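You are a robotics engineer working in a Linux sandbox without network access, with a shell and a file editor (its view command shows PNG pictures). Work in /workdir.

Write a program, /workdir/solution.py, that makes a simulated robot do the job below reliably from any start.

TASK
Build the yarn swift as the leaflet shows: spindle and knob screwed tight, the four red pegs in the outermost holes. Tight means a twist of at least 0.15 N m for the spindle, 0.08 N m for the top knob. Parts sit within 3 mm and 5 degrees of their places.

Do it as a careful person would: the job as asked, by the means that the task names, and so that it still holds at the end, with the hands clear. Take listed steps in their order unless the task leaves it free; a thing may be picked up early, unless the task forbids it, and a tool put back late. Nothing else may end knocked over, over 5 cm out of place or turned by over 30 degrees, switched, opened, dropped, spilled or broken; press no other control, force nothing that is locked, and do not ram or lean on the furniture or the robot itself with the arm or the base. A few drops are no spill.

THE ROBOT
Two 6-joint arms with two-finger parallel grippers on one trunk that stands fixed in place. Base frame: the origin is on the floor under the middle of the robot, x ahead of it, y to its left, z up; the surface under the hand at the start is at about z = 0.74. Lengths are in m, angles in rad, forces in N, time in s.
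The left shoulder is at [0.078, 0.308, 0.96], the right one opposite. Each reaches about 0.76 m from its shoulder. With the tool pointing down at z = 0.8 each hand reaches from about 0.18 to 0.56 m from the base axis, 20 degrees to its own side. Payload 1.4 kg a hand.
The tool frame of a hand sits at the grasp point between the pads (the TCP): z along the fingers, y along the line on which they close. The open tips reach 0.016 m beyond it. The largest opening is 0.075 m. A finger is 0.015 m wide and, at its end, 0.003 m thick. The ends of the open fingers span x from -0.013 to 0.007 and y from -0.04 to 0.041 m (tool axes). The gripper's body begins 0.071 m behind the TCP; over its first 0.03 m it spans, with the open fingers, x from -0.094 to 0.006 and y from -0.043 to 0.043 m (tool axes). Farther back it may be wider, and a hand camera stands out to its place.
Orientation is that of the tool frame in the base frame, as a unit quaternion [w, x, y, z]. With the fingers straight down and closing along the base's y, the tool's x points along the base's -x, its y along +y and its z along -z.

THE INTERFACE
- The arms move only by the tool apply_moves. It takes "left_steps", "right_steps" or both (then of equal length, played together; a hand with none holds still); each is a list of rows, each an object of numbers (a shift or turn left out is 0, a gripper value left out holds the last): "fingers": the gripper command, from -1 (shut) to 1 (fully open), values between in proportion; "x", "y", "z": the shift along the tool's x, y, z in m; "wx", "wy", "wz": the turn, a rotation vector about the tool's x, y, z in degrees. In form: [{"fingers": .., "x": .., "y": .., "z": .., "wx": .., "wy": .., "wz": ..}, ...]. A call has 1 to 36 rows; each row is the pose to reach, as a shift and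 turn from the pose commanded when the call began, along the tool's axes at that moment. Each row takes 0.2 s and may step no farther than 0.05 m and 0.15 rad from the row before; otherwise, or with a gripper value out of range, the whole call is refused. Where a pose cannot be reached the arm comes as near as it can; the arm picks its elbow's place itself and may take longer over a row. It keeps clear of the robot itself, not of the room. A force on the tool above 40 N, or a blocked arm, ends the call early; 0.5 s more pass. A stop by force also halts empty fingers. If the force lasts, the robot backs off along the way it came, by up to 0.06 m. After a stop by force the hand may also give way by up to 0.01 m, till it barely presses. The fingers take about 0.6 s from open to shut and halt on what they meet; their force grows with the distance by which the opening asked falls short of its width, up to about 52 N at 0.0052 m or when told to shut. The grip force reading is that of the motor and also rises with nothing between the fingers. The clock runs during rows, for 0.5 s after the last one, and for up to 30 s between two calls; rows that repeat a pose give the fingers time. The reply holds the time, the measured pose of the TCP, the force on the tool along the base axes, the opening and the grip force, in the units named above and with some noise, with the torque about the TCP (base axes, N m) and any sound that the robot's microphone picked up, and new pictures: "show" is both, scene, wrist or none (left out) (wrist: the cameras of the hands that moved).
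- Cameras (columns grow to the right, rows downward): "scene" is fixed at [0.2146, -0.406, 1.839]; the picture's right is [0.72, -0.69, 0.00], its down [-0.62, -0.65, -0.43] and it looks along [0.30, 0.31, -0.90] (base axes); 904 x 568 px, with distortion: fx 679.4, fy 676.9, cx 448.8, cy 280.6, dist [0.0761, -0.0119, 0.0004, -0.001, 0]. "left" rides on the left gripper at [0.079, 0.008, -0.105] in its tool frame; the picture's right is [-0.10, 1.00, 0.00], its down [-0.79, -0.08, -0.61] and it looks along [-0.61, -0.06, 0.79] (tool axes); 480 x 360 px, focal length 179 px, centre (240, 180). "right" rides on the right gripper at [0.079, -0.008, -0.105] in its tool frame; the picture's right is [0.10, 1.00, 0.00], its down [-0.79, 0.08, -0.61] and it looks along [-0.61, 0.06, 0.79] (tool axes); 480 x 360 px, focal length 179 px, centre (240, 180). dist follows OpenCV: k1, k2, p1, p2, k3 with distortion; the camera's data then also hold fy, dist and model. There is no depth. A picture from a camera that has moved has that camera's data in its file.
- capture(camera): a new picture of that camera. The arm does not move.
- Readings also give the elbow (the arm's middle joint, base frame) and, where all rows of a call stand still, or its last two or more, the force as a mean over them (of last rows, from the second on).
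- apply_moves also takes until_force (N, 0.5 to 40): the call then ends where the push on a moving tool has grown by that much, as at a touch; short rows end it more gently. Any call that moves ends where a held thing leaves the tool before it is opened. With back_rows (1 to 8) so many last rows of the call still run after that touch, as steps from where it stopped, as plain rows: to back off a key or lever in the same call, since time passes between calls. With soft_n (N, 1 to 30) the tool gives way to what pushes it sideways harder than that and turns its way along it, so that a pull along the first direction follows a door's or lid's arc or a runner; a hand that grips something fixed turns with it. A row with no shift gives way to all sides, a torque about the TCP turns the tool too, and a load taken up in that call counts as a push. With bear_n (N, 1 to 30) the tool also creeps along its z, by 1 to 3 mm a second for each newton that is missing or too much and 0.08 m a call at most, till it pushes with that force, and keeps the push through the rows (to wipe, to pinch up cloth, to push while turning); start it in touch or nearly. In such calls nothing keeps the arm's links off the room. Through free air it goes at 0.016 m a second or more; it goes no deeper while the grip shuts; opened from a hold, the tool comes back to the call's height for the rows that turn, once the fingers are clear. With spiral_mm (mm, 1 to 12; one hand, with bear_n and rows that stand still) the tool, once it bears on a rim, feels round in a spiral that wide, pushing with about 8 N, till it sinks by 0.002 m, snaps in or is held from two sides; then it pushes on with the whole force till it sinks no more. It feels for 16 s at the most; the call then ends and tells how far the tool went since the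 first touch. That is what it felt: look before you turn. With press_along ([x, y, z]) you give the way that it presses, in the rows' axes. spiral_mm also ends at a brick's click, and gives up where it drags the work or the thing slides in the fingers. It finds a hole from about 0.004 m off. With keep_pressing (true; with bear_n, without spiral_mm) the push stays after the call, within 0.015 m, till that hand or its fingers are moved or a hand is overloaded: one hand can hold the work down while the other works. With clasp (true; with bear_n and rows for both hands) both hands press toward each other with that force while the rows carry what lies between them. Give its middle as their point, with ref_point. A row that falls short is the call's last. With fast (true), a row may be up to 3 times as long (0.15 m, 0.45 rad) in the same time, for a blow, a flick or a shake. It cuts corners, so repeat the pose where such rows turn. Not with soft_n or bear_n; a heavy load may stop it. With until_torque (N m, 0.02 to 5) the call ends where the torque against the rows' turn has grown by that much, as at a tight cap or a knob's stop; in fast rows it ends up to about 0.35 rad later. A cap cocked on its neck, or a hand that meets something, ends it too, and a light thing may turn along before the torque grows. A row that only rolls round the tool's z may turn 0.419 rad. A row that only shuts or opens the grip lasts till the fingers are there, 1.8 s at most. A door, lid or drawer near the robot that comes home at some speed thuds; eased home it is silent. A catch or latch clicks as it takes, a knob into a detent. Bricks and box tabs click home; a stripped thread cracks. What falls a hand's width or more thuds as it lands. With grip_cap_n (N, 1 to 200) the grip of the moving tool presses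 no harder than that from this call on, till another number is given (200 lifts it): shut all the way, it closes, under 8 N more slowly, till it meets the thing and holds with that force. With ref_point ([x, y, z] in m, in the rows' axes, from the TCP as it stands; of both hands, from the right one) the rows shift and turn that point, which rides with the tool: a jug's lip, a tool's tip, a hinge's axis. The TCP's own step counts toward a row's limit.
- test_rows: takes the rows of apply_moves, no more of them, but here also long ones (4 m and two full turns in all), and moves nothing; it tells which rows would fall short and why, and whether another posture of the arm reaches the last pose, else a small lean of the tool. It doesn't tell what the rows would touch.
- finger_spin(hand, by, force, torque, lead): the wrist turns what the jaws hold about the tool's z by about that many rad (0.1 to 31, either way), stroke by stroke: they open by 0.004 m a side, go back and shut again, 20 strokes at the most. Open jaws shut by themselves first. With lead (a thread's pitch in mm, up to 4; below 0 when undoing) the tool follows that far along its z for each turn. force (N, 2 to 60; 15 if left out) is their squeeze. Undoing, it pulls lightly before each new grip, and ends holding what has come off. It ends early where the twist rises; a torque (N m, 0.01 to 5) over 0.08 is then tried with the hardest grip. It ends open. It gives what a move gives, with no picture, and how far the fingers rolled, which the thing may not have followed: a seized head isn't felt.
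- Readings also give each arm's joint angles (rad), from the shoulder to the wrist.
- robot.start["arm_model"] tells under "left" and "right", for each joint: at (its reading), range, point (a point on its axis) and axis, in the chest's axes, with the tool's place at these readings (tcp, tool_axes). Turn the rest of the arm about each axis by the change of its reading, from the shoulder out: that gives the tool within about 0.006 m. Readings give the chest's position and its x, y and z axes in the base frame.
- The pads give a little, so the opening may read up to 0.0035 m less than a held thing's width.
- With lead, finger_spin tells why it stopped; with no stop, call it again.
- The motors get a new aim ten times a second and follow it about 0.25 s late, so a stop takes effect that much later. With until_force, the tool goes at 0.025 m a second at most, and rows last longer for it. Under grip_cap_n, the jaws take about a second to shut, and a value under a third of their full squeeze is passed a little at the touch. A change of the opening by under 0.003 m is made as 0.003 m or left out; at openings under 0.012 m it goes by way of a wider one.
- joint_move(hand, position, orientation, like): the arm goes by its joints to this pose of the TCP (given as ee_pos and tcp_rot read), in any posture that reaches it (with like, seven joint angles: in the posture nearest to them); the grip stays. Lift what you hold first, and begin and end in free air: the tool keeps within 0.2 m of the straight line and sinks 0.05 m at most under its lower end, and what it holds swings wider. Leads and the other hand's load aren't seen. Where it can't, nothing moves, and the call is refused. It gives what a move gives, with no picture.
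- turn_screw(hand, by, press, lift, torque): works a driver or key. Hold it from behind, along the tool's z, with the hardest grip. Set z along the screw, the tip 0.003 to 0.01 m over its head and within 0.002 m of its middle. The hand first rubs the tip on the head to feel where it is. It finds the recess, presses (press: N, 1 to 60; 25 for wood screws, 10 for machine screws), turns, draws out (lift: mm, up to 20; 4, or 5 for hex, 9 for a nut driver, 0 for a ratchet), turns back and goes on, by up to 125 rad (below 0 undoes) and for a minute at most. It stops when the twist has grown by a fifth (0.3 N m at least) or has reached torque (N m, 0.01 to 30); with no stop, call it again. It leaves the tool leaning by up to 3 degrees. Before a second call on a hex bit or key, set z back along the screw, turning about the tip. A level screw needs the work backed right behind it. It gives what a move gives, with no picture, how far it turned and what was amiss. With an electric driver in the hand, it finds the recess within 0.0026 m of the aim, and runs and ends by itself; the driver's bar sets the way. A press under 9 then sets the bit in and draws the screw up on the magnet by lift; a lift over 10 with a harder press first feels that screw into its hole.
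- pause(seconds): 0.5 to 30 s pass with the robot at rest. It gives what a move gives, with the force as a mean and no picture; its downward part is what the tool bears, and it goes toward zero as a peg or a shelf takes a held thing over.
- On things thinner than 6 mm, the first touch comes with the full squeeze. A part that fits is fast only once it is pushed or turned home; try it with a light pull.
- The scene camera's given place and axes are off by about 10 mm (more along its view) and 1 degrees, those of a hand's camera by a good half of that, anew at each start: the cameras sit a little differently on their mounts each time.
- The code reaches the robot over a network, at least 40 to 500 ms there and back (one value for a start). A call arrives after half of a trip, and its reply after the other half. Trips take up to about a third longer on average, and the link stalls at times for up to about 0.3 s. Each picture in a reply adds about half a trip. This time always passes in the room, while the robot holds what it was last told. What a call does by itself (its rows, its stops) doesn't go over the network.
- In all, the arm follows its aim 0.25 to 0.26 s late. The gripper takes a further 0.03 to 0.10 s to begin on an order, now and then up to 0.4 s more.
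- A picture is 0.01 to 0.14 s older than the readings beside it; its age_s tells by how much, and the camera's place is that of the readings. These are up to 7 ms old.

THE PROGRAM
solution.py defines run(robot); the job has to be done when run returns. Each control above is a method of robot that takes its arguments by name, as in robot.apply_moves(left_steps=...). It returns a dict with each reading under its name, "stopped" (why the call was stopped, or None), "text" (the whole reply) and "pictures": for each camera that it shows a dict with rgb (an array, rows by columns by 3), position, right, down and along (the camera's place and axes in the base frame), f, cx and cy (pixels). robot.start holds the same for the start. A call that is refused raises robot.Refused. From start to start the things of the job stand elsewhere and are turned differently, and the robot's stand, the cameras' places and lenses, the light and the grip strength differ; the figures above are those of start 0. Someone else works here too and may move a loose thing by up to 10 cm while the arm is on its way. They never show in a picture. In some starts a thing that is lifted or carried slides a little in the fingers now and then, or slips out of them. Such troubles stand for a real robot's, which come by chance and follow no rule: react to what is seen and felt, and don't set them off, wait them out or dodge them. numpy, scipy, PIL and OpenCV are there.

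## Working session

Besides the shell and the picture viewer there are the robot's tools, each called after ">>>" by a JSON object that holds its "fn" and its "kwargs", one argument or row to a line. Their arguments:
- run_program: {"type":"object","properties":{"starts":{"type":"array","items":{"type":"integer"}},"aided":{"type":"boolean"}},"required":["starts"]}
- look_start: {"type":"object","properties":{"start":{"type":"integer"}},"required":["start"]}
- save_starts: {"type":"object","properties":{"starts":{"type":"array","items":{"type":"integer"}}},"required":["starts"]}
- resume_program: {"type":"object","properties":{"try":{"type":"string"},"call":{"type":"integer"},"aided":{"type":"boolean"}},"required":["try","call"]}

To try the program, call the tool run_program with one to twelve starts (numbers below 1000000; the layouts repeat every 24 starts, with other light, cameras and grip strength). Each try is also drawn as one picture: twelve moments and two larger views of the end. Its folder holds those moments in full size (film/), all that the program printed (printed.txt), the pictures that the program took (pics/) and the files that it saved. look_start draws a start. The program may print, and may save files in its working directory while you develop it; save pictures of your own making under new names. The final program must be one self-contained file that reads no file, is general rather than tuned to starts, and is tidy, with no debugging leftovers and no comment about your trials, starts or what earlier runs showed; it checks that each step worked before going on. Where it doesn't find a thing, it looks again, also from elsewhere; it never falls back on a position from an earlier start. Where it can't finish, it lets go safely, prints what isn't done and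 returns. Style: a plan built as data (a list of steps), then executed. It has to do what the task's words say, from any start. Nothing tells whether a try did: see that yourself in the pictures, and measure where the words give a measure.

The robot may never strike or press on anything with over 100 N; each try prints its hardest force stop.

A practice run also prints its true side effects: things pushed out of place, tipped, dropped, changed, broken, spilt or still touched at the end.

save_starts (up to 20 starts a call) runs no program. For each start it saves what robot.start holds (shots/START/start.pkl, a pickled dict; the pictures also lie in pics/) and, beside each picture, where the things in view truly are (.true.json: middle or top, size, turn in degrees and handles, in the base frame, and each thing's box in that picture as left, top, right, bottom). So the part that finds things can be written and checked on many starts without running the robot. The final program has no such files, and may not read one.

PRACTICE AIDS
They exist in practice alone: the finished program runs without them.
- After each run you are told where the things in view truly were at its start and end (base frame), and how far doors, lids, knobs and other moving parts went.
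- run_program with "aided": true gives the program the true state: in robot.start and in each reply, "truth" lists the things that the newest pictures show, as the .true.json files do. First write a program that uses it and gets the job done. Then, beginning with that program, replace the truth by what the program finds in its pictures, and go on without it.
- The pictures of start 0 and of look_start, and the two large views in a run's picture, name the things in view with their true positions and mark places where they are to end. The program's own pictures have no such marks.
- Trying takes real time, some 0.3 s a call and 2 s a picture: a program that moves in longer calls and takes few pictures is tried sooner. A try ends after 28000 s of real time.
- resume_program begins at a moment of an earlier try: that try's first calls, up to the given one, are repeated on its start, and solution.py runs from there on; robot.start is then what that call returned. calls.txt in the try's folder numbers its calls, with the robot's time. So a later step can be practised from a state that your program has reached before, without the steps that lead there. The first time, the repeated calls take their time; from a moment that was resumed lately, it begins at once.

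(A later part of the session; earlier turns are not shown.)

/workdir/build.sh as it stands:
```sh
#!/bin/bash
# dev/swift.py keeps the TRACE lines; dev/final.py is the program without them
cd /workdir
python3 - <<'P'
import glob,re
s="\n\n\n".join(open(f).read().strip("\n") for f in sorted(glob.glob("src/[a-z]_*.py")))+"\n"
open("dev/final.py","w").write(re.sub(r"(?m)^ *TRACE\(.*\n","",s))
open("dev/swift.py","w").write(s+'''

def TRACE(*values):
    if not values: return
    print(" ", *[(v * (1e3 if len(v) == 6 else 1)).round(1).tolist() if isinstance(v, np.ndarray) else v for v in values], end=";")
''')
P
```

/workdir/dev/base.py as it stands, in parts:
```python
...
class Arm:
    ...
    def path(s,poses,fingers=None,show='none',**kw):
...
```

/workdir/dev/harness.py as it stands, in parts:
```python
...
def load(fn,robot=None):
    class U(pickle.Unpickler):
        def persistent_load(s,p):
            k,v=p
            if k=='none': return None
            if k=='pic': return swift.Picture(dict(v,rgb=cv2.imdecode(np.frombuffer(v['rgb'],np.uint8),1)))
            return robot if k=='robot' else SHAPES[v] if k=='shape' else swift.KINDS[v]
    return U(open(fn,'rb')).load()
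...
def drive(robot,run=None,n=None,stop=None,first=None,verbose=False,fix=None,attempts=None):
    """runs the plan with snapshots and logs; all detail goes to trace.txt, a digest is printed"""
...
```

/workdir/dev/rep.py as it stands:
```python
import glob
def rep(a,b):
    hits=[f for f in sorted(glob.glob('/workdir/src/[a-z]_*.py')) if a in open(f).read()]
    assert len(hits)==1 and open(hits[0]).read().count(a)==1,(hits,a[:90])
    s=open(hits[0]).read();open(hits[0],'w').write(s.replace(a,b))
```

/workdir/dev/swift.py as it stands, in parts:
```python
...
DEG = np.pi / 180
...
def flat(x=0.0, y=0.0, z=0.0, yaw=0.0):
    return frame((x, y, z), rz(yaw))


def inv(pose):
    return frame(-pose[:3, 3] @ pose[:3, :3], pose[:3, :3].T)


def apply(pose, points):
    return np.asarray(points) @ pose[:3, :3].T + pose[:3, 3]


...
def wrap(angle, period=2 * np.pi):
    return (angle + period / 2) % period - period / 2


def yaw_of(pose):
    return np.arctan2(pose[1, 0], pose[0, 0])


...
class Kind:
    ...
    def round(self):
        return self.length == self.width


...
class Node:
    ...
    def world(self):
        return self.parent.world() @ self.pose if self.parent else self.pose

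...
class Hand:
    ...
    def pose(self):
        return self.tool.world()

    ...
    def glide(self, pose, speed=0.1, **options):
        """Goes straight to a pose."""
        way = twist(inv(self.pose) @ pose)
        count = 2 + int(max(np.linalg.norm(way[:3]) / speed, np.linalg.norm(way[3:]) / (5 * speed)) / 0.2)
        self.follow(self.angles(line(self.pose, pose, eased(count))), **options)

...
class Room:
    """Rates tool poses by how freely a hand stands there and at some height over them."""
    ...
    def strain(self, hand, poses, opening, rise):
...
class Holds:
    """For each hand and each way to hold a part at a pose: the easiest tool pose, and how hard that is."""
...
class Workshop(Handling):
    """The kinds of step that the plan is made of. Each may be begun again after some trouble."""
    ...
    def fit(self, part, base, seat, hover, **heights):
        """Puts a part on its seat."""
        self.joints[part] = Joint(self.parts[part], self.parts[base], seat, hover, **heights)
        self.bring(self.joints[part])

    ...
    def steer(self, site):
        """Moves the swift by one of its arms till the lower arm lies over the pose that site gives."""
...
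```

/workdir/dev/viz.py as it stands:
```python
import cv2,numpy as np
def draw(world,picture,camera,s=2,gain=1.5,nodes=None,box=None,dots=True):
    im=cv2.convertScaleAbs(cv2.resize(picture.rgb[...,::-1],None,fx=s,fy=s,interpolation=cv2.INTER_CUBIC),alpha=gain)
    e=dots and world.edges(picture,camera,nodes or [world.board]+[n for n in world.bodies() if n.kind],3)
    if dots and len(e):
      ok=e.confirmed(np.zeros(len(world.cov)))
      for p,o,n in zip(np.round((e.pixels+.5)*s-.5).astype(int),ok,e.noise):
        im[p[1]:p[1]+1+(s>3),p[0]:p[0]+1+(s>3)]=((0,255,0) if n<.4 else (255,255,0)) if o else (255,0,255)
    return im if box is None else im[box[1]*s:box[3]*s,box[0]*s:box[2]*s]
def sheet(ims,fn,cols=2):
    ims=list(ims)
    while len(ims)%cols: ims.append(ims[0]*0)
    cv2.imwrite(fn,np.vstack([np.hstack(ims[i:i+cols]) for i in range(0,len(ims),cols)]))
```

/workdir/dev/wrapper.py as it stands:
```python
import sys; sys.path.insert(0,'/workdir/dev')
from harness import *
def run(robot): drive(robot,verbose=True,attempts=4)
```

>>> {"fn": "run_program", "kwargs": {
  "starts": [101,109,110,14,19,22],
  "aided": true
}}

```text
start 101: the program ran to its end; ended at 1179 s after 448 calls; force stops 0; side effects: none; picture: runs/048_start101/film.png
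truly, at the start (base frame, m): studded foot middle [0.537, 0.06, 0.763], turned -91.0 degrees; cross foot middle [0.519, -0.275, 0.758], turned -1.0 degrees; wooden collar middle [0.473, -0.052, 0.768], turned -4.0 degrees; bearing ring middle [0.51, -0.366, 0.744], turned -124.0 degrees; lower arm middle [0.33, 0.065, 0.757], turned -91.0 degrees; upper arm middle [0.39, 0.064, 0.757], turned -91.0 degrees; brass washer middle [0.35, -0.206, 0.758], turned -91.0 degrees; skein peg middle [0.62, 0.383, 0.796], turned -91.0 degrees; skein peg middle [0.551, 0.385, 0.796], turned -91.0 degrees; skein peg middle [0.619, 0.328, 0.796], turned -91.0 degrees; skein peg middle [0.549, 0.33, 0.796], turned -91.0 degrees; spindle middle [0.617, 0.248, 0.788], turned -91.0 degrees; top knob middle [0.496, -0.194, 0.757], turned -91.0 degrees; tea towel middle [0.452, 0.551, 0.76], its own corners [[0.495, 0.538, 0.741], [0.531, 0.658, 0.742], [0.454, 0.638, 0.742], [0.337, 0.494, 0.741]], 24% lying open; work board middle [0.482, 0.061, 0.752], turned -91.0 degrees
truly, at the end (base frame, m): studded foot middle [0.431, 0.101, 0.764], turned -94.0 degrees; cross foot middle [0.43, 0.101, 0.758], turned -4.0 degrees; wooden collar middle [0.431, 0.101, 0.788], turned 14.0 degrees; lower arm middle [0.431, 0.101, 0.825], turned 87.0 degrees; upper arm middle [0.431, 0.101, 0.825], turned -3.0 degrees; skein peg middle [0.441, 0.291, 0.868], turned -103.0 degrees; skein peg middle [0.241, 0.11, 0.868], turned -152.0 degrees; skein peg middle [0.621, 0.091, 0.868], turned -113.0 degrees; skein peg middle [0.42, -0.089, 0.868], turned -153.0 degrees; top knob middle [0.431, 0.101, 0.848], turned -53.0 degrees; tea towel middle [0.452, 0.551, 0.76], its own corners [[0.495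, 0.538, 0.741], [0.531, 0.658, 0.742], [0.454, 0.638, 0.742], [0.337, 0.494, 0.741]], 24% lying open
DONE
0@11/35s 1@29/79s 2@50/123s 3@151/410s 4@182/496s 5@200/535s 6@218/583s 7@238/626s 8@246/648s 9@259/679s 10@261/684s 11@279/724s 12@357/991s 13@357/991s 14@374/1034s 15@393/1089s 16@416/1154s 17@435/1197s 18@435/1197s 19@445/1213s

start 109: the program ran to its end; ended at 1096 s after 470 calls; force stops 0; side effects: none; picture: runs/048_start109/film.png
truly, at the start (base frame, m): studded foot middle [0.489, 0.056, 0.763], turned -90.0 degrees; cross foot middle [0.427, -0.303, 0.758], turned 17.0 degrees; wooden collar middle [0.563, -0.145, 0.768], turned -90.0 degrees; bearing ring middle [0.553, -0.21, 0.752], turned -90.0 degrees; lower arm middle [0.282, 0.057, 0.757], turned -90.0 degrees; upper arm middle [0.342, 0.057, 0.757], turned -90.0 degrees; brass washer middle [0.308, -0.213, 0.758], turned -90.0 degrees; skein peg middle [0.566, 0.38, 0.796], turned -90.0 degrees; skein peg middle [0.496, 0.381, 0.796], turned -90.0 degrees; skein peg middle [0.566, 0.325, 0.796], turned -90.0 degrees; skein peg middle [0.496, 0.326, 0.796], turned -90.0 degrees; spindle middle [0.565, 0.245, 0.788], turned -90.0 degrees; top knob middle [0.453, -0.199, 0.757], turned -90.0 degrees; tea towel middle [0.402, 0.551, 0.76], its own corners [[0.445, 0.538, 0.741], [0.481, 0.658, 0.742], [0.404, 0.638, 0.742], [0.287, 0.494, 0.741]], 24% lying open; work board middle [0.434, 0.056, 0.752], turned -90.0 degrees
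truly, at the end (base frame, m): studded foot middle [0.419, 0.118, 0.764], turned -91.0 degrees; cross foot middle [0.419, 0.118, 0.758], turned 0.0 degrees; wooden collar middle [0.419, 0.119, 0.788], turned -72.0 degrees; lower arm middle [0.419, 0.118, 0.825], turned -90.0 degrees; upper arm middle [0.419, 0.118, 0.825], turned 0.0 degrees; brass washer middle [0.419, 0.118, 0.836], turned -84.0 degrees; skein peg middle [0.418, 0.308, 0.868], turned -101.0 degrees; skein peg middle [0.229, 0.117, 0.868], turned -152.0 degrees; skein peg middle [0.609, 0.119, 0.868], turned -109.0 degrees; skein peg middle [0.42, -0.072, 0.868], turned -138.0 degrees; top knob middle [0.419, 0.118, 0.848], turned -55.0 degrees; tea towel middle [0.402, 0.551, 0.76], its own corners [[0.445, 0.538, 0.741], [0.481, 0.658, 0.742], [0.404, 0.638, 0.742], [0.287, 0.494, 0.741]], 24% lying open
DONE
0@11/31s 1@26/62s 2@53/119s 3@141/387s 4@167/444s 5@187/480s 6@205/518s 7@229/577s 8@237/594s 9@255/622s 10@257/627s 11@276/665s 12@359/934s 13@367/956s 14@390/1001s 15@413/1053s 16@437/1112s 17@457/1160s 18@457/1160s 19@467/1174s

start 110: the program ran to its end; ended at 1112 s after 483 calls; force stops 1, the hardest at 40 N; side effects: none; picture: runs/048_start110/film.png
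truly, at the start (base frame, m): studded foot middle [0.435, 0.16, 0.763], turned -90.0 degrees; cross foot middle [0.424, -0.175, 0.758], turned 0.0 degrees; wooden collar middle [0.501, -0.017, 0.768], turned 33.0 degrees; bearing ring middle [0.347, -0.257, 0.744], turned 179.0 degrees; lower arm middle [0.228, 0.161, 0.757], turned -90.0 degrees; upper arm middle [0.288, 0.161, 0.757], turned -90.0 degrees; brass washer middle [0.254, -0.109, 0.758], turned -90.0 degrees; skein peg middle [0.512, 0.485, 0.796], turned -90.0 degrees; skein peg middle [0.442, 0.485, 0.796], turned -90.0 degrees; skein peg middle [0.511, 0.43, 0.796], turned -90.0 degrees; skein peg middle [0.441, 0.43, 0.796], turned -90.0 degrees; spindle middle [0.511, 0.35, 0.788], turned -90.0 degrees; top knob middle [0.399, -0.095, 0.757], turned -90.0 degrees; tea towel middle [0.352, 0.651, 0.76], its own corners [[0.395, 0.638, 0.741], [0.431, 0.758, 0.742], [0.354, 0.738, 0.742], [0.237, 0.594, 0.741]], 24% lying open; work board middle [0.38, 0.16, 0.752], turned -90.0 degrees; swift leaflet middle [0.688, -0.136, 0.873], turned -88.0 degrees
truly, at the end (base frame, m): studded foot middle [0.397, 0.121, 0.764], turned -93.0 degrees; cross foot middle [0.397, 0.121, 0.758], turned -2.0 degrees; wooden collar middle [0.397, 0.121, 0.788], turned 40.0 degrees; lower arm middle [0.397, 0.121, 0.825], turned -91.0 degrees; upper arm middle [0.397, 0.121, 0.825], turned -1.0 degrees; skein peg middle [0.402, 0.311, 0.868], turned -111.0 degrees; skein peg middle [0.207, 0.125, 0.868], turned -172.0 degrees; skein peg middle [0.587, 0.116, 0.868], turned -130.0 degrees; skein peg middle [0.393, -0.069, 0.868], turned -161.0 degrees; top knob middle [0.397, 0.121, 0.848], turned -153.0 degrees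; tea towel middle [0.352, 0.651, 0.76], its own corners [[0.395, 0.638, 0.741], [0.431, 0.758, 0.742], [0.354, 0.738, 0.742], [0.237, 0.594, 0.741]], 24% lying open; work board middle [0.38, 0.161, 0.752], turned -90.0 degrees
!! 5 @187 the right arm was stopped: stopped in row 4 (right hand): the force on the tool passed its limit at 40 N (the readings are from after the stop); the commanded pose is now the measured one in fit>bring>take>reach>glide>follow>send [([347, -257, 744], 179.0, 0)]
DONE
0@11/37s 1@59/172s 2@77/204s 3@163/459s 4@182/493s 5@215/564s 6@235/606s 7@259/655s 8@267/674s 9@279/691s 10@280/693s 11@302/735s 12@384/1006s 13@384/1006s 14@405/1058s 15@427/1116s 16@449/1174s 17@470/1226s 18@470/1226s 19@480/1241s

start 14: the program ran to its end; ended at 670 s after 257 calls; force stops 0; side effects: none; picture: runs/048_start14/film.png
truly, at the start (base frame, m): studded foot middle [0.435, 0.16, 0.763], turned -90.0 degrees; cross foot middle [0.424, -0.175, 0.758], turned 0.0 degrees; wooden collar middle [0.501, -0.017, 0.768], turned 33.0 degrees; bearing ring middle [0.347, -0.257, 0.744], turned 179.0 degrees; lower arm middle [0.228, 0.161, 0.757], turned -90.0 degrees; upper arm middle [0.288, 0.161, 0.757], turned -90.0 degrees; brass washer middle [0.254, -0.109, 0.758], turned -90.0 degrees; skein peg middle [0.512, 0.485, 0.796], turned -90.0 degrees; skein peg middle [0.442, 0.485, 0.796], turned -90.0 degrees; skein peg middle [0.511, 0.43, 0.796], turned -90.0 degrees; skein peg middle [0.441, 0.43, 0.796], turned -90.0 degrees; spindle middle [0.511, 0.35, 0.788], turned -90.0 degrees; top knob middle [0.399, -0.095, 0.757], turned -90.0 degrees; work board middle [0.38, 0.16, 0.752], turned -90.0 degrees; swift leaflet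 middle [0.688, -0.136, 0.873], turned -88.0 degrees
truly, at the end (base frame, m): studded foot middle [0.393, 0.112, 0.764], turned -92.0 degrees; cross foot middle [0.393, 0.112, 0.758], turned -1.0 degrees; wooden collar middle [0.393, 0.112, 0.788], turned 46.0 degrees; lower arm middle [0.393, 0.112, 0.825], turned -91.0 degrees; upper arm middle [0.393, 0.113, 0.825], turned -1.0 degrees; brass washer middle [0.393, 0.111, 0.836], turned -64.0 degrees; skein peg middle [0.512, 0.485, 0.796], turned -90.0 degrees; skein peg middle [0.442, 0.485, 0.796], turned -90.0 degrees; skein peg middle [0.511, 0.43, 0.796], turned -90.0 degrees; skein peg middle [0.441, 0.43, 0.796], turned -90.0 degrees; spindle middle [0.393, 0.112, 0.808], turned -144.0 degrees; top knob middle [0.399, -0.095, 0.757], turned -90.0 degrees; tea towel middle [0.352, 0.651, 0.76], its own corners [[0.395, 0.638, 0.741], [0.431, 0.758, 0.742], [0.354, 0.738, 0.742], [0.237, 0.594, 0.741]], 24% lying open; work board middle [0.38, 0.161, 0.752], turned -90.0 degrees
!! 4 @137 the collar is not where it was in fit>bring>take>reach>sight [([435, -41, 768], 28.0, 0)]
!! 11 @247 no hand can bring the knob to its place in fit>bring>route [([399, -95, 757], -90.0, 0)]
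!! 11 @250 no hand can bring the knob to its place in fit>bring>route [([399, -95, 757], -90.0, 0)]
!! 11 @252 no hand can bring the knob to its place in fit>bring>route [([399, -95, 757], -90.0, 0)]
!! 11 @254 no hand can bring the knob to its place in fit>bring>route [([399, -95, 757], -90.0, 0)]
GAVE UP at set the knob on the spindle
LEFT
0@11/39s 1@28/80s 2@50/128s 3@136/395s 4@171/483s 5@188/520s 6@208/571s 7@223/608s 8@231/626s 9@243/646s 10@247/667s 11@254/676s

start 19: the program ran to its end; ended at 1124 s after 430 calls; force stops 0; side effects: none; picture: runs/048_start19/film.png
truly, at the start (base frame, m): studded foot middle [0.441, 0.157, 0.763], turned -91.0 degrees; cross foot middle [0.428, -0.178, 0.758], turned -1.0 degrees; wooden collar middle [0.514, 0.003, 0.768], turned -105.0 degrees; bearing ring middle [0.51, -0.117, 0.752], turned 178.0 degrees; lower arm middle [0.234, 0.159, 0.757], turned -91.0 degrees; upper arm middle [0.294, 0.158, 0.757], turned -91.0 degrees; brass washer middle [0.258, -0.111, 0.758], turned -91.0 degrees; skein peg middle [0.519, 0.481, 0.796], turned -91.0 degrees; skein peg middle [0.449, 0.482, 0.796], turned -91.0 degrees; skein peg middle [0.518, 0.426, 0.796], turned -91.0 degrees; skein peg middle [0.448, 0.427, 0.796], turned -91.0 degrees; spindle middle [0.518, 0.346, 0.788], turned -91.0 degrees; top knob middle [0.404, -0.098, 0.757], turned -91.0 degrees; tea towel middle [0.352, 0.651, 0.76], its own corners [[0.395, 0.638, 0.741], [0.431, 0.758, 0.742], [0.354, 0.738, 0.742], [0.237, 0.594, 0.741]], 24% lying open; work board middle [0.386, 0.157, 0.752], turned -91.0 degrees; swift leaflet middle [0.696, -0.102, 0.873], turned -89.0 degrees
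truly, at the end (base frame, m): studded foot middle [0.4, 0.119, 0.764], turned -92.0 degrees; cross foot middle [0.4, 0.12, 0.758], turned -1.0 degrees; wooden collar middle [0.399, 0.119, 0.788], turned -98.0 degrees; lower arm middle [0.4, 0.12, 0.825], turned -92.0 degrees; upper arm middle [0.4, 0.119, 0.825], turned -1.0 degrees; skein peg middle [0.405, 0.31, 0.868], turned -110.0 degrees; skein peg middle [0.21, 0.124, 0.868], turned -160.0 degrees; skein peg middle [0.59, 0.114, 0.868], turned -131.0 degrees; skein peg middle [0.395, -0.07, 0.868], turned -160.0 degrees; top knob middle [0.4, 0.119, 0.848], turned -165.0 degrees; work board middle [0.386, 0.158, 0.752], turned -91.0 degrees
DONE
0@11/37s 1@26/76s 2@50/138s 3@136/434s 4@160/487s 5@176/523s 6@195/571s 7@213/616s 8@221/633s 9@235/657s 10@236/659s 11@256/704s 12@337/990s 13@337/990s 14@358/1044s 15@376/1100s 16@398/1166s 17@417/1221s 18@417/1221s 19@427/1237s

start 22: the program ran to its end; ended at 1147 s after 448 calls; force stops 0; side effects: none; picture: runs/048_start22/film.png
truly, at the start (base frame, m): studded foot middle [0.487, 0.058, 0.763], turned -91.0 degrees; cross foot middle [0.471, -0.277, 0.758], turned -1.0 degrees; wooden collar middle [0.576, -0.129, 0.768], turned -58.0 degrees; bearing ring middle [0.535, -0.366, 0.744], turned -29.0 degrees; lower arm middle [0.28, 0.062, 0.757], turned -91.0 degrees; upper arm middle [0.34, 0.061, 0.757], turned -91.0 degrees; brass washer middle [0.302, -0.209, 0.758], turned -91.0 degrees; skein peg middle [0.568, 0.382, 0.796], turned -91.0 degrees; skein peg middle [0.498, 0.383, 0.796], turned -91.0 degrees; skein peg middle [0.567, 0.327, 0.796], turned -91.0 degrees; skein peg middle [0.497, 0.328, 0.796],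 turned -91.0 degrees; spindle middle [0.565, 0.247, 0.788], turned -91.0 degrees; top knob middle [0.447, -0.196, 0.757], turned -91.0 degrees; tea towel middle [0.402, 0.551, 0.76], its own corners [[0.445, 0.538, 0.741], [0.481, 0.658, 0.742], [0.404, 0.638, 0.742], [0.287, 0.494, 0.741]], 24% lying open; work board middle [0.432, 0.059, 0.752], turned -91.0 degrees
truly, at the end (base frame, m): studded foot middle [0.413, 0.121, 0.764], turned -93.0 degrees; cross foot middle [0.413, 0.121, 0.758], turned -2.0 degrees; wooden collar middle [0.413, 0.122, 0.788], turned -41.0 degrees; lower arm middle [0.413, 0.122, 0.825], turned 89.0 degrees; upper arm middle [0.412, 0.121, 0.825], turned -1.0 degrees; skein peg middle [0.418, 0.311, 0.868], turned -102.0 degrees; skein peg middle [0.223, 0.125, 0.868], turned -151.0 degrees; skein peg middle [0.602, 0.117, 0.868], turned -121.0 degrees; skein peg middle [0.408, -0.068, 0.868], turned -142.0 degrees; top knob middle [0.413, 0.121, 0.848], turned -56.0 degrees; tea towel middle [0.402, 0.551, 0.76], its own corners [[0.445, 0.538, 0.741], [0.481, 0.658, 0.742], [0.404, 0.638, 0.742], [0.287, 0.494, 0.741]], 24% lying open
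DONE
0@11/36s 1@26/66s 2@51/125s 3@137/393s 4@163/455s 5@180/490s 6@201/546s 7@223/605s 8@231/623s 9@245/654s 10@250/679s 11@270/718s 12@350/1010s 13@358/1028s 14@379/1081s 15@396/1132s 16@418/1189s 17@435/1232s 18@435/1232s 19@445/1247s
```

```bash
cd /workdir; for s in 101 109 110 14 19 22; do echo "--- $s"; awk '/^== (2|11) /{p=1} /^== (3|12) /{p=0} p' runs/048_start$s/trace.txt | tr '\n' ' ' | grep -o -E '(G[-0-9.]+;[^;]*)+[^g]*gauged[^;]*;.{0,330}' | sed 's/  */ /g' | cut -c1-420; done; awk '/^== 10 /{p=1} p' runs/048_start14/trace.txt | cut -c1-300 | head -30
```

```text
--- 101
G12.4; G11.8; look[40] 0.88 studded foot 285 0.94 spindle 145 0.61 err[0, -1, 0]t1/2 gauged [4.1, 5.8, 11.1, 1.5, -42.3, 0.0]; look[42] 0.88 studded foot 278 0.95 spindle 145 0.61 err[1, 0, 0]t2/1 look[43] 0.89 studded foot 288 0.97 spindle 146 0.65 err[1, -1, 0]t4/1 look[44] 0.90 studded foot 276 0.96 spindle 146 0.65 err[1, 0, 0]t2/1 look[45] 0.88 studded foot 291 0.93 spindle 148 0.63 err[1, 0, -1]t4/1 D; STRAYED 
G9.5; G9.3; look[272] 0.81 studded foot 592 0.79 knob 53 0.68 err[0, 1, -1]t1/1 gauged [-1.9, 5.7, 10.0, 8.5, -22.5, 0.1]; look[274] 0.76 studded foot 586 0.72 knob 56 0.73 err[0, 0, 0]t0/0 D; look[276] 0.82 studded foot 611 0.83 knob 56 0.59 err[0, 0, 0]t0/0 6.0(1.0,1.0); look[279] 0.79 studded foot 559 0.75 knob 83 0.81 left [1.5, 0.4, 5.4, 2.1, -10.4, 0.0] 83 0.81; truth [([431, 101, 854], -62.0, 0)] foot [([431, 
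--- 109
G13.6; G11.2; G11.1; look[40] 0.93 studded foot 291 0.99 spindle 135 0.79 err[0, 1, 0]t2/4 gauged [3.4, 7.3, 11.2, -12.2, -67.0, -0.4]; look[42] 0.92 studded foot 286 0.99 spindle 143 0.71 err[0, 0, -1]t5/0 D; 10.8(-0.6,0.6); D; look[45] 0.93 studded foot 289 0.99 spindle 146 0.75 err[0, 0, -1]t6/0 11.5(-0.7,1.0); P; 11.9(-0.8,0.2); P; 12.0(-0.8,0.5); R; 9.0(1.9,0.6); D; STRAYED spindle; look[50] 0.94 studded foot 29
G9.9; G9.6; look[268] 0.83 studded foot 555 0.83 knob 62 0.79 err[0, 1, -1]t0/1 gauged [-1.1, 6.8, 9.8, -9.2, 6.5, 0.0]; look[270] 0.84 studded foot 557 0.83 knob 60 0.82 err[-1, 1, 0]t0/0 look[271] 0.85 studded foot 554 0.85 knob 60 0.82 err[-1, 1, 0]t0/0 D; look[273] 0.86 studded foot 592 0.86 knob 60 0.83 err[0, 1, 0]t0/1 6.0(0.7,1.1); look[276] 0.80 studded foot 532 0.76 knob 81 0.70 left [1.7, 0.3, 5.2, -9.8, -3
--- 110
G13.1; G11.3; look[70] 0.93 studded foot 274 0.97 spindle 124 0.73 err[0, 0, 0]t1/1 gauged [0.7, 6.1, 11.1, 0.4, -15.5, 0.0]; look[72] 0.92 studded foot 271 0.95 spindle 123 0.70 err[0, 0, 0]t2/0 D; look[74] 0.92 studded foot 278 0.97 spindle 130 0.74 err[1, 1, 0]t2/0 6.9(1.6,-0.4); look[77] 0.93 studded foot 399 0.87 spindle 162 0.82 left [0.5, -0.0, 7.6, -2.3, -26.3, -0.0] 162 0.82; truth [([433, 158, 814], -120.0,
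G10.8; G10.6; look[293] 0.92 studded foot 546 0.93 knob 53 0.96 err[1, -2, 0]t0/2 gauged [-9.4, 1.0, 10.1, 32.0, 20.8, -0.3]; look[295] 0.88 studded foot 547 0.90 knob 50 0.58 err[1, -2, -1]t1/0 look[296] 0.86 studded foot 552 0.89 knob 50 0.46 err[1, -2, 0]t1/0 D; 9.7(1.5,1.4); D; look[299] 0.85 studded foot 505 0.91 knob 50 0.40 err[1, -2, -1]t0/1 6.0(1.0,2.4); look[302] 0.89 studded foot 560 0.89 knob 81 0.90 left
--- 14
G12.8; G12.9; look[40] 0.92 studded foot 286 0.94 spindle 162 0.79 err[0, -1, 0]t1/1 gauged [0.1, 8.0, 11.3, 5.7, -23.8, 0.1]; look[42] 0.92 studded foot 280 0.93 spindle 163 0.79 err[0, -1, 0]t3/0 D; 11.3(-0.1,-0.2); D; look[45] 0.90 studded foot 281 0.92 spindle 167 0.74 err[-1, -1, 0]t3/0 11.4(-0.0,-0.2); P; look[47] 0.90 studded foot 287 0.93 spindle 167 0.72 err[0, -1, 0]t1/1 6.3(1.5,-0.4); look[50] 0.96 studded
--- 19
G12.1; G11.4; look[37] 0.93 studded foot 275 0.97 spindle 130 0.84 err[1, -1, 0]t2/1 gauged [0.9, 7.1, 11.2, 5.3, -23.4, 0.1]; look[39] 0.93 studded foot 274 0.95 spindle 130 0.81 err[0, -2, 0]t2/1 look[40] 0.92 studded foot 270 0.93 spindle 131 0.82 err[1, -2, 0]t3/0 D; 11.0(0.0,0.3); D; look[43] 0.92 studded foot 275 0.95 spindle 136 0.79 err[0, -1, 0]t3/0 11.3(0.0,0.1); P; 11.6(1.0,0.3); P; 11.4(0.3,-0.5); R; look
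G10.0; G9.7; look[248] 0.88 studded foot 499 0.86 knob 66 0.98 err[1, -2, 0]t1/2 gauged [-9.9, 0.7, 10.4, 28.2, 21.5, -0.3]; look[250] 0.90 studded foot 525 0.90 knob 66 0.94 err[1, -2, 0]t3/0 look[251] 0.90 studded foot 520 0.90 knob 66 0.92 err[1, -2, 0]t3/0 D; look[253] 0.90 studded foot 495 0.91 knob 66 0.91 err[0, -2, 0]t0/1 6.4(1.3,1.3); look[256] 0.88 studded foot 455 0.87 knob 90 0.96 left [-0.2, 0.9, 6.1, 3.
--- 22
G13.2; G11.5; look[38] 0.89 studded foot 301 0.98 spindle 152 0.66 err[0, 0, 0]t2/3 gauged [2.6, 7.3, 11.0, 1.8, -60.4, 0.1]; look[40] 0.86 studded foot 297 0.97 spindle 157 0.61 err[-1, 0, 0]t5/0 look[41] 0.86 studded foot 297 0.96 spindle 157 0.61 err[0, 0, 0]t5/0 D; 10.6(-2.1,-0.2); D; look[44] 0.90 studded foot 300 0.98 spindle 158 0.69 err[0, -1, -1]t5/0 11.4(-1.5,-0.3); P; 11.3(1.2,0.0); P; 11.2(-0.2,-1.7); R; 
G11.2; G9.3; look[261] 0.80 studded foot 526 0.78 knob 59 0.80 err[0, 1, -1]t1/0 gauged [-2.1, 7.0, 9.9, -1.2, -3.6, -0.0]; look[263] 0.79 studded foot 522 0.77 knob 58 0.81 err[0, 0, 0]t1/0 look[264] 0.79 studded foot 528 0.76 knob 58 0.81 err[0, 0, 0]t0/0 D; 8.1(0.9,1.1); D; look[267] 0.77 studded foot 512 0.75 knob 58 0.71 err[-1, 1, 0]t0/1 6.1(0.4,0.6); look[270] 0.81 studded foot 536 0.76 knob 80 0.72 left [1.7,
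== 10 see that the washer lies flat @243 t=646
   look[244] 0.84 studded foot 621 0.82 washer 77 0.91
  left [0.2, 1.0, 2.2, -177.5, 56.3, 5.0] 77 0.91;   look[247] 0.78 studded foot 574 0.75 washer 44 0.95
  left [-0.2, 0.1, -1.2, -22.3, 24.2, 0.3] 44 0.95;
   truth [([393, 111, 836], -64.0, 0)] foot [([393, 112, 764], -92.0, 0)] studd [0, -1, -1] washe [0, 0, -1]

== 11 set the knob on the spindle @247 t=667
!! 11 @247 no hand can bring the knob to its place in fit>bring>route [([399, -95, 757], -90.0, 0)]

== 11 set the knob on the spindle @247 t=668
!! 11 @250 no hand can bring the knob to its place in fit>bring>route [([399, -95, 757], -90.0, 0)]

== 11 set the knob on the spindle @250 t=671
!! 11 @252 no hand can bring the knob to its place in fit>bring>route [([399, -95, 757], -90.0, 0)]

== 11 set the knob on the spindle @252 t=674
!! 11 @254 no hand can bring the knob to its place in fit>bring>route [([399, -95, 757], -90.0, 0)]

   truth [([399, -95, 757], -90.0, 0)] foot [([393, 112, 764], -92.0, 0)] studd [0, -1, -1] knob [1, 0, 1]
GAVE UP at set the knob on the spindle
LEFT
0@11/39s 1@28/80s 2@50/128s 3@136/395s 4@171/483s 5@188/520s 6@208/571s 7@223/608s 8@231/626s 9@243/646s 10@247/667s 11@254/676s
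```

```bash
cd /workdir; awk '/^== 5 /{p=1} /^== 6 /{p=0} p' runs/048_start110/trace.txt | cut -c1-300 | head -30; cat dev/show.py | head -50
```

```text
== 5 put the bearing ring on @182 t=493
  carry right 2.22 False;   look[184] 0.80 ring 98 0.87
   look[185] 0.78 ring 95 0.94
   [186] the force on the tool passed its limit at 40 N (the readings are from after the stop)
!! 5 @187 the right arm was stopped: stopped in row 4 (right hand): the force on the tool passed its limit at 40 N (the readings are from after the stop); the commanded pose is now the measured one in fit>bring>take>reach>glide>follow>send [([347, -257, 744], 179.0, 0)]

== 5 put the bearing ring on @187 t=503
  carry right 2.22 False;   look[191] 0.81 ring 99 0.89
   look[192] 0.77 ring 98 0.92
   look[193] 0.78 ring 95 0.85
   look[195] 0.74 ring 78 0.73 err[2, 0, 0]t0/1
   look[196] 0.90 studded foot 260 0.92 ring 77 0.57 err[0, 1, 0]t1/1
   look[197] 0.91 studded foot 285 0.97 ring 77 0.60 err[0, 1, -1]t1/0
  D;  30.7(-0.6,0.3);  D;   look[200] 0.90 studded foot 285 0.94 ring 72 0.68 err[0, 2, 0]t2/1
  30.0(0.3,1.7);  P;  30.0(0.4,0.7);  P;  30.1(-0.2,1.1);  R;   look[204] 0.89 studded foot 284 0.94 ring 69 0.61 err[0, 1, 0]t1/1
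  30.0(-1.1,0.3);  P;  29.7(-0.3,0.9);  P;  29.7(0.1,0.7);  R;  24.8(-0.2,0.2);  D;  18.3(1.0,-0.5);  D;  12.3(-0.1,0.5);  D;  5.5(0.7,0.0);  D;   look[212] 0.92 studded foot 300 0.96 ring 58 0.86 err[0, 1, -1]t1/1
  0.4(0.4,1.4);   look[215] 0.92 studded foot 356 0.92 ring 75 0.88
  left [0.7, 0.5, 0.2, -4.4, 19.3, 0.0] 75 0.88;
   truth [([433, 159, 812], -149.0, 0)] foot [([433, 159, 764], -91.0, 0)] studd [0, 0, -1] ring [0, 0, 0]

"""show.py run n1 n2 ... [-s scale] [-b x0,y0,x1,y1]: replays observations and draws them"""
import sys,glob; sys.path.insert(0,'/workdir/dev')
from harness import *
from swift import *
from viz import *
import argparse
a=argparse.ArgumentParser();a.add_argument('run');a.add_argument('n',nargs='+',type=int);a.add_argument('-s',type=int,default=1);a.add_argument('-b');a.add_argument('-c',type=int,default=3);a.add_argument('-raw',action='store_true');a.add_argument('-pre',action='store_true');a.add_argument('-g',type=float,default=1.5);a=a.parse_args()
d=glob.glob(f'/workdir/runs/{a.run}*')[0];ims=[]
have=sorted(int(f[-8:-4]) for f in glob.glob(d+'/obs/*.pkl'))
for n in a.n:
    n=min(have,key=lambda k:abs(k-n));W,pic,cam,focus=load(f'{d}/obs/{n:04d}.pkl')
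    if not a.pre:
        seen=W.observe(pic,cam,focus);print(n,{k.name:(v.count,round(float(v.share),2)) for k in W.bodies() if k.kind and (v:=W.of(seen,k)).count>25})
    box=a.b and list(map(int,a.b.split(',')))
    im=draw(W,pic,cam,a.s,a.g,nodes=[W.table] if a.raw else [W.board,*W.holders]+[k for k in W.bodies() if k.kind],box=box,dots=not a.raw).copy()
    cv2.putText(im,str(n),(4,16),0,.55,(0,255,255),1);ims.append(im)
sheet(ims,'/workdir/tmp/w.png',min(a.c,len(ims)))
```

```bash
cd /workdir; python3 dev/show.py 048_start14 247 254 -c 2; cp tmp/w.png tmp/w1.png; python3 dev/show.py 048_start110 184 185 191 193 -c 2; python3 - <<'E'
import sys; sys.path.insert(0,'dev')
from harness import *
from swift import *
import pickle
L=pickle.load(open('runs/048_start110/log.pkl','rb'))
for n,name,kw,r in L:
    if 184<=n<=187 or 191<=n<=194: print(n,name,r.get('right_ee_pos'),r.get('right_force'),r.get('right_wrist_torque'),r.get('right_joint angles'),r.get('right_gripper_width'),len(kw.get('right_steps',[])))
b,_=load('runs/048_start14/snap/247.pkl',None)
for k,p in b.parts.items(): print(k,p.known,(p.world()[:3,3]*1e3).round(),round(yaw_of(p.world())/DEG))
print(b.world.trunk.world()[:3,3])
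E
```

```text
247 {'studded foot': (574, 0.75), 'cross foot': (57, 0.6), 'lower arm': (364, 0.7), 'upper arm': (126, 0.63), 'washer': (44, 0.95), 'spindle': (40, 0.7), 'peg 2': (41, 0.95)}
247 {'studded foot': (574, 0.75), 'cross foot': (57, 0.6), 'lower arm': (364, 0.7), 'upper arm': (126, 0.63), 'washer': (44, 0.95), 'spindle': (40, 0.7), 'peg 2': (41, 0.95)}
184 {'studded foot': (135, 0.76), 'cross foot': (32, 0.97), 'upper arm': (43, 0.95), 'collar': (55, 0.78), 'ring': (98, 0.87), 'washer': (32, 0.84), 'knob': (37, 1.0), 'spindle': (32, 0.66), 'peg 1': (37, 0.97), 'peg 2': (26, 0.96), 'peg 3': (42, 0.9), 'peg 4': (43, 0.93)}
185 {'studded foot': (149, 0.68), 'cross foot': (41, 0.54), 'collar': (62, 0.95), 'ring': (95, 0.94), 'knob': (35, 1.0), 'spindle': (32, 0.5), 'peg 1': (33, 0.97), 'peg 3': (32, 0.97), 'peg 4': (39, 0.97)}
191 {'studded foot': (133, 0.8), 'cross foot': (33, 1.0), 'upper arm': (42, 0.93), 'collar': (52, 0.71), 'ring': (99, 0.89), 'washer': (34, 0.85), 'knob': (37, 1.0), 'spindle': (33, 0.82), 'peg 1': (35, 0.97), 'peg 2': (33, 0.94), 'peg 3': (37, 0.84), 'peg 4': (41, 0.95)}
193 {'studded foot': (129, 0.71), 'cross foot': (40, 0.75), 'collar': (44, 0.95), 'ring': (95, 0.86), 'knob': (33, 1.0), 'spindle': (31, 0.39), 'peg 1': (33, 0.97), 'peg 3': (31, 0.87), 'peg 4': (40, 0.97)}
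184 apply_moves [0.3389, -0.2583, 0.8142] [2.6, 0.0, -0.1] [0.0, 0.05, 0.0] [0.08, -0.021, 0.0, 2.667, -0.098, 1.412, -0.157] 0.0484 21
185 apply_moves [0.3381, -0.2572, 0.7721] [0.1, -1.3, 1.7] [-0.02, 0.08, 0.03] [0.096, 0.183, 0.0, 2.733, -0.375, 1.435, -0.155] 0.0484 6
186 apply_moves [0.3403, -0.2562, 0.758] [-1.0, 0.0, 0.7] [0.08, 0.06, -0.05] [0.094, 0.271, 0.0, 2.737, -0.471, 1.426, -0.159] 0.0484 4
187 joint_move [0.3403, -0.2562, 0.758] [-0.9, 0.4, 1.5] [0.01, 0.05, 0.0] [0.094, 0.271, 0.0, 2.737, -0.471, 1.426, -0.159] 0.0484 0
191 apply_moves [0.3399, -0.2578, 0.8146] [0.2, 0.9, 2.0] [-0.01, 0.05, 0.01] [0.086, -0.024, 0.0, 2.672, -0.11, 1.419, -0.162] 0.0484 4
192 apply_moves [0.3409, -0.2593, 0.7713] [1.1, 0.6, 2.4] [-0.07, 0.04, 0.07] [0.082, 0.194, 0.0, 2.731, -0.393, 1.421, -0.161] 0.0484 6
193 apply_moves [0.3409, -0.2578, 0.7585] [-0.2, -1.2, 1.5] [0.02, 0.06, 0.03] [0.086, 0.267, 0.0, 2.74, -0.475, 1.422, -0.157] 0.0484 4
194 apply_moves [0.3413, -0.2576, 0.7585] [-1.3, -0.3, 1.8] [0.04, -0.02, 0.01] [0.087, 0.269, 0.0, 2.74, -0.476, 1.424, -0.155] 0.0323 2
studded foot True [ 13. -50.  -0.] 88
cross foot True [ 13. -50.  -0.] -1
lower arm True [ 12. -50.  68.] 89
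upper arm True [ 12. -50.  68.] 179
collar True [ 13. -50.  20.] 18
ring True [ 13. -49.  60.] 28
washer True [ 13. -50.  86.] 28
knob True [  20. -256.    0.] 0
spindle True [ 14. -50.  20.] -32
peg 1 True [ 59. 270.   0.] 0
peg 2 True [ 60. 325.   0.] 0
peg 3 True [130. 270.  -0.] 0
peg 4 True [130. 326.  -0.] 0
[-0.38 -0.16 -0.75]
```

View /workdir/tmp/w1.png

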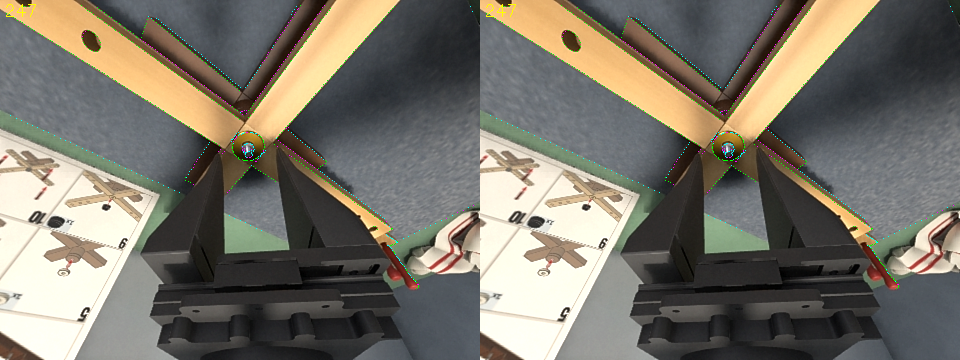

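View /workdir/tmp/w.png

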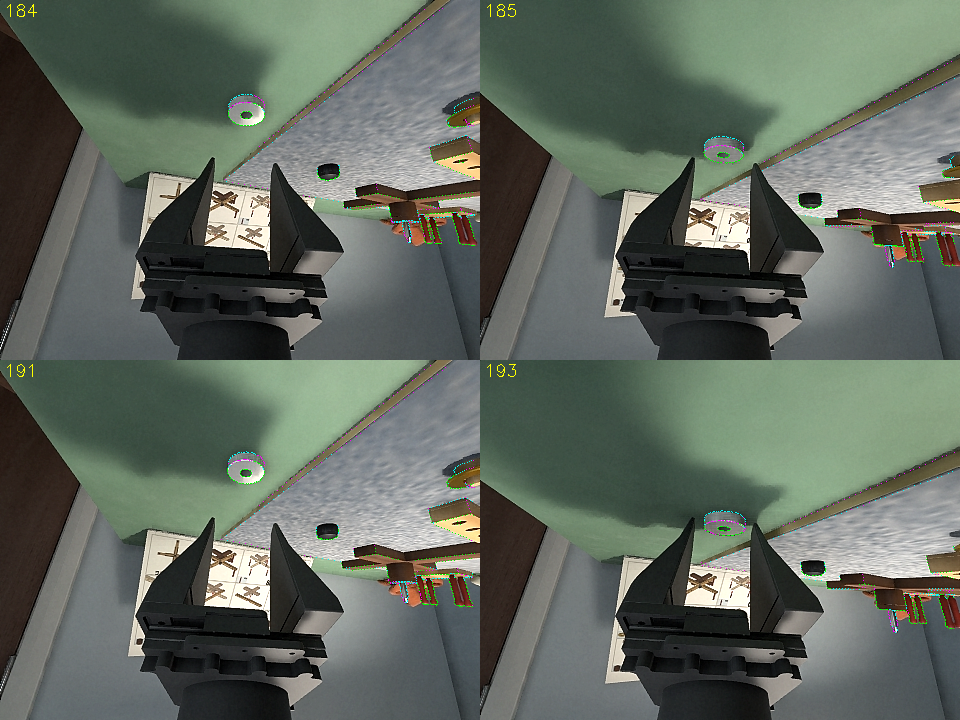

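```bash
cd /workdir; cat > dev/cover.py <<'E'
import sys; sys.path.insert(0,'/workdir/dev')
from harness import *
from swift import *
from multiprocessing import Pool
b,_=load('runs/048_start14/snap/247.pkl',None)
k=b.parts['knob'];turn=float(sys.argv[1])
b.parts['lower arm'].pose=b.parts['lower arm'].pose@flat(yaw=turn*DEG)
def f(xy):
    k.pose=flat(*xy)
    room=Room(b.world,[k]);s=Holds(b.hands,k.kind,k.world(),room,0.03)
    return s.strain.min()
xs=np.arange(-0.085,0.13,0.015);ys=np.arange(-0.34,-0.14,0.02)
with Pool(8) as p: R=np.array(p.map(f,[(x,y) for y in ys for x in xs])).reshape(len(ys),-1)
print('    ',*['%4d'%round(x*1e3-13) for x in xs])
for y,r in zip(ys,R): print('%4d'%round(y*1e3+50),*['%4.1f'%v for v in r])
E
nproc; python3 dev/cover.py 0;python3 dev/cover.py 45
```

```text
2
      -98  -83  -68  -53  -38  -23   -8    7   22   37   52   67   82   97  112
-290  0.2  0.2  0.2  0.2  0.2  0.2  0.2  0.2  0.2  0.2  0.3  0.3  0.3  0.3  0.4
-270  0.2  0.2  0.2  0.2  0.2  0.2  0.2  0.2  0.2  0.2  0.3  0.3  0.3  0.3  0.4
-250  0.3  0.3  0.3  0.4  0.4  0.6  0.6  0.4  0.3  0.3  0.3  0.3  0.3  0.4  0.4
-230  0.2  0.3  0.4  0.4  0.5  0.7  0.9  0.7  0.4  0.3  0.3  0.3  0.3  0.4  0.4
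-210  0.2  0.3  0.4  0.6  0.7  0.9  1.3  2.6  1.4  0.3  0.3  0.3  0.4  0.4  0.5
-190  0.2  0.3  0.5  0.8  1.3  inf  inf  inf  inf  0.4  0.4  0.4  0.4  0.4  0.5
-170  0.2  0.3  0.6  0.9  1.3  inf  inf  inf  inf  0.4  0.4  0.4  0.4  0.5  0.5
-150  0.2  0.3  0.6  0.9  1.3  inf  inf  inf  inf  0.5  0.4  0.4  0.5  0.5  0.6
-130  0.3  0.3  0.6  0.9  1.3  inf  inf  inf  inf  0.5  0.5  0.5  0.6  0.6  0.7
-110  0.3  0.4  0.6  0.8  1.3  inf  inf  inf  inf  0.6  0.6  0.5  0.7  0.7  0.8
      -98  -83  -68  -53  -38  -23   -8    7   22   37   52   67   82   97  112
-290  0.2  0.2  0.2  0.2  0.2  0.2  0.2  0.2  0.2  0.2  0.3  0.3  0.3  0.3  0.4
-270  0.2  0.2  0.2  0.2  0.2  0.2  0.2  0.2  0.2  0.2  0.3  0.3  0.3  0.3  0.4
-250  0.2  0.2  0.2  0.2  0.2  0.2  0.2  0.2  0.2  0.3  0.3  0.3  0.3  0.4  0.4
-230  0.2  0.2  0.2  0.2  0.2  0.2  0.2  0.2  0.2  0.3  0.3  0.3  0.4  0.4  0.4
-210  0.2  0.2  0.2  0.2  0.2  0.2  0.2  0.2  0.3  0.3  0.3  0.4  0.4  0.5  0.5
-190  0.2  0.2  0.2  0.2  0.2  0.2  0.2  0.3  0.3  0.4  0.4  0.4  0.5  0.5  0.7
-170  0.3  0.3  0.2  0.2  0.2  0.2  0.3  0.3  0.4  0.4  0.5  0.5  0.6  0.8  0.9
-150  0.3  0.3  0.3  0.2  0.2  0.3  0.3  0.4  0.5  0.5  0.5  0.6  0.8  1.2  inf
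-130  inf  0.3  0.3  0.3  0.5  0.3  0.6  0.5  0.7  1.3  0.8  1.0  inf  inf  inf
-110  inf  inf  1.3  inf  inf  inf  inf  inf  inf  inf  2.1  inf  inf  inf  inf
```

```bash
cd /workdir; cat > tmp/e.py <<'E'
import sys; sys.path.insert(0,'dev')
from rep import rep
rep('''    def peg(self, part):
''','''    def crown(self, part, **fitting):
        """Puts a part on top of the swift, after swinging the arms aside if it lies under one of them."""
        node, arm = self.parts[part], self.parts["lower arm"].world()
        x, y, _ = apply(inv(arm), node.world()[:3, 3])
        if node.parent is self.world.board and min(abs(x), abs(y)) < 0.045 and np.hypot(x, y) < 0.225:
            self.steer(lambda: flat(*arm[:2, 3], 0, yaw_of(arm) + wrap(np.arctan2(y, x) + np.pi / 4, np.pi / 2)))
        self.fit(part, **fitting)

    def peg(self, part):
''')
rep('''"set the knob on the spindle", Workshop.fit,''','''"set the knob on the spindle", Workshop.crown,''')
rep('''        hand.glide(part.world() @ hold, 0.06, show="wrist")
''','''        hand.glide(part.world() @ hold, np.clip(2 * top, 0.015, 0.06), show="wrist")
''')
E
python3 tmp/e.py; ./build.sh; cat > solution.py <<'E'
import sys; sys.path.insert(0,'/workdir/dev')
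from harness import *
def run(robot): drive(robot,'048_start14',243,verbose=True,attempts=4)
E
ls runs/048_start14/snap; sed -n 240,250p runs/048_start14/calls.txt | cut -c1-100
```

```text
0.pkl
11.pkl
136.pkl
137.pkl
171.pkl
188.pkl
208.pkl
223.pkl
231.pkl
243.pkl
247.pkl
250.pkl
252.pkl
254.pkl
28.pkl
50.pkl
240 624.4 s capture
241 626.1 s apply_moves
242 627.6 s apply_moves
243 629.3 s apply_moves
244 632.2 s apply_moves
245 635.0 s apply_moves
246 642.5 s apply_moves
247 647.8 s apply_moves
248 650.5 s apply_moves
249 652.0 s apply_moves
250 654.2 s apply_moves
```

>>> {"fn": "resume_program", "kwargs": {
  "try": "048_start14",
  "call": 243,
  "aided": true
}}

```text
start 14: the program ran to its end; ended at 1265 s after 243 calls; force stops 0; side effects: none; picture: runs/049_start14/film.png
truly, at the start (base frame, m): studded foot middle [0.435, 0.16, 0.763], turned -90.0 degrees; cross foot middle [0.424, -0.175, 0.758], turned 0.0 degrees; wooden collar middle [0.501, -0.017, 0.768], turned 33.0 degrees; bearing ring middle [0.347, -0.257, 0.744], turned 179.0 degrees; lower arm middle [0.228, 0.161, 0.757], turned -90.0 degrees; upper arm middle [0.288, 0.161, 0.757], turned -90.0 degrees; brass washer middle [0.254, -0.109, 0.758], turned -90.0 degrees; skein peg middle [0.512, 0.485, 0.796], turned -90.0 degrees; skein peg middle [0.442, 0.485, 0.796], turned -90.0 degrees; skein peg middle [0.511, 0.43, 0.796], turned -90.0 degrees; skein peg middle [0.441, 0.43, 0.796], turned -90.0 degrees; spindle middle [0.511, 0.35, 0.788], turned -90.0 degrees; top knob middle [0.399, -0.095, 0.757], turned -90.0 degrees; work board middle [0.38, 0.16, 0.752], turned -90.0 degrees; swift leaflet middle [0.688, -0.136, 0.873], turned -88.0 degrees
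truly, at the end (base frame, m): studded foot middle [0.394, 0.112, 0.764], turned -93.0 degrees; cross foot middle [0.394, 0.112, 0.758], turned -1.0 degrees; wooden collar middle [0.394, 0.111, 0.788], turned 45.0 degrees; lower arm middle [0.394, 0.112, 0.825], turned -92.0 degrees; upper arm middle [0.394, 0.112, 0.825], turned -3.0 degrees; skein peg middle [0.399, 0.303, 0.868], turned -111.0 degrees; skein peg middle [0.205, 0.123, 0.868], turned -173.0 degrees; skein peg middle [0.584, 0.101, 0.868], turned -133.0 degrees; skein peg middle [0.389, -0.078, 0.868], turned -160.0 degrees; top knob middle [0.394, 0.112, 0.848], turned -78.0 degrees; tea towel middle [0.352, 0.651, 0.76], its own corners [[0.395, 0.638, 0.741], [0.431, 0.758, 0.742], [0.354, 0.738, 0.742], [0.237, 0.594, 0.741]], 24% lying open; work board middle [0.38, 0.161, 0.752], turned -90.0 degrees
DONE
10@244/2s 11@279/120s 12@358/402s 13@374/446s 14@392/485s 15@414/539s 16@435/592s 17@456/639s 18@473/678s 19@483/695s
```

```bash
cd /workdir; cp dev/wrapper.py solution.py
```

```text
(no output)
```

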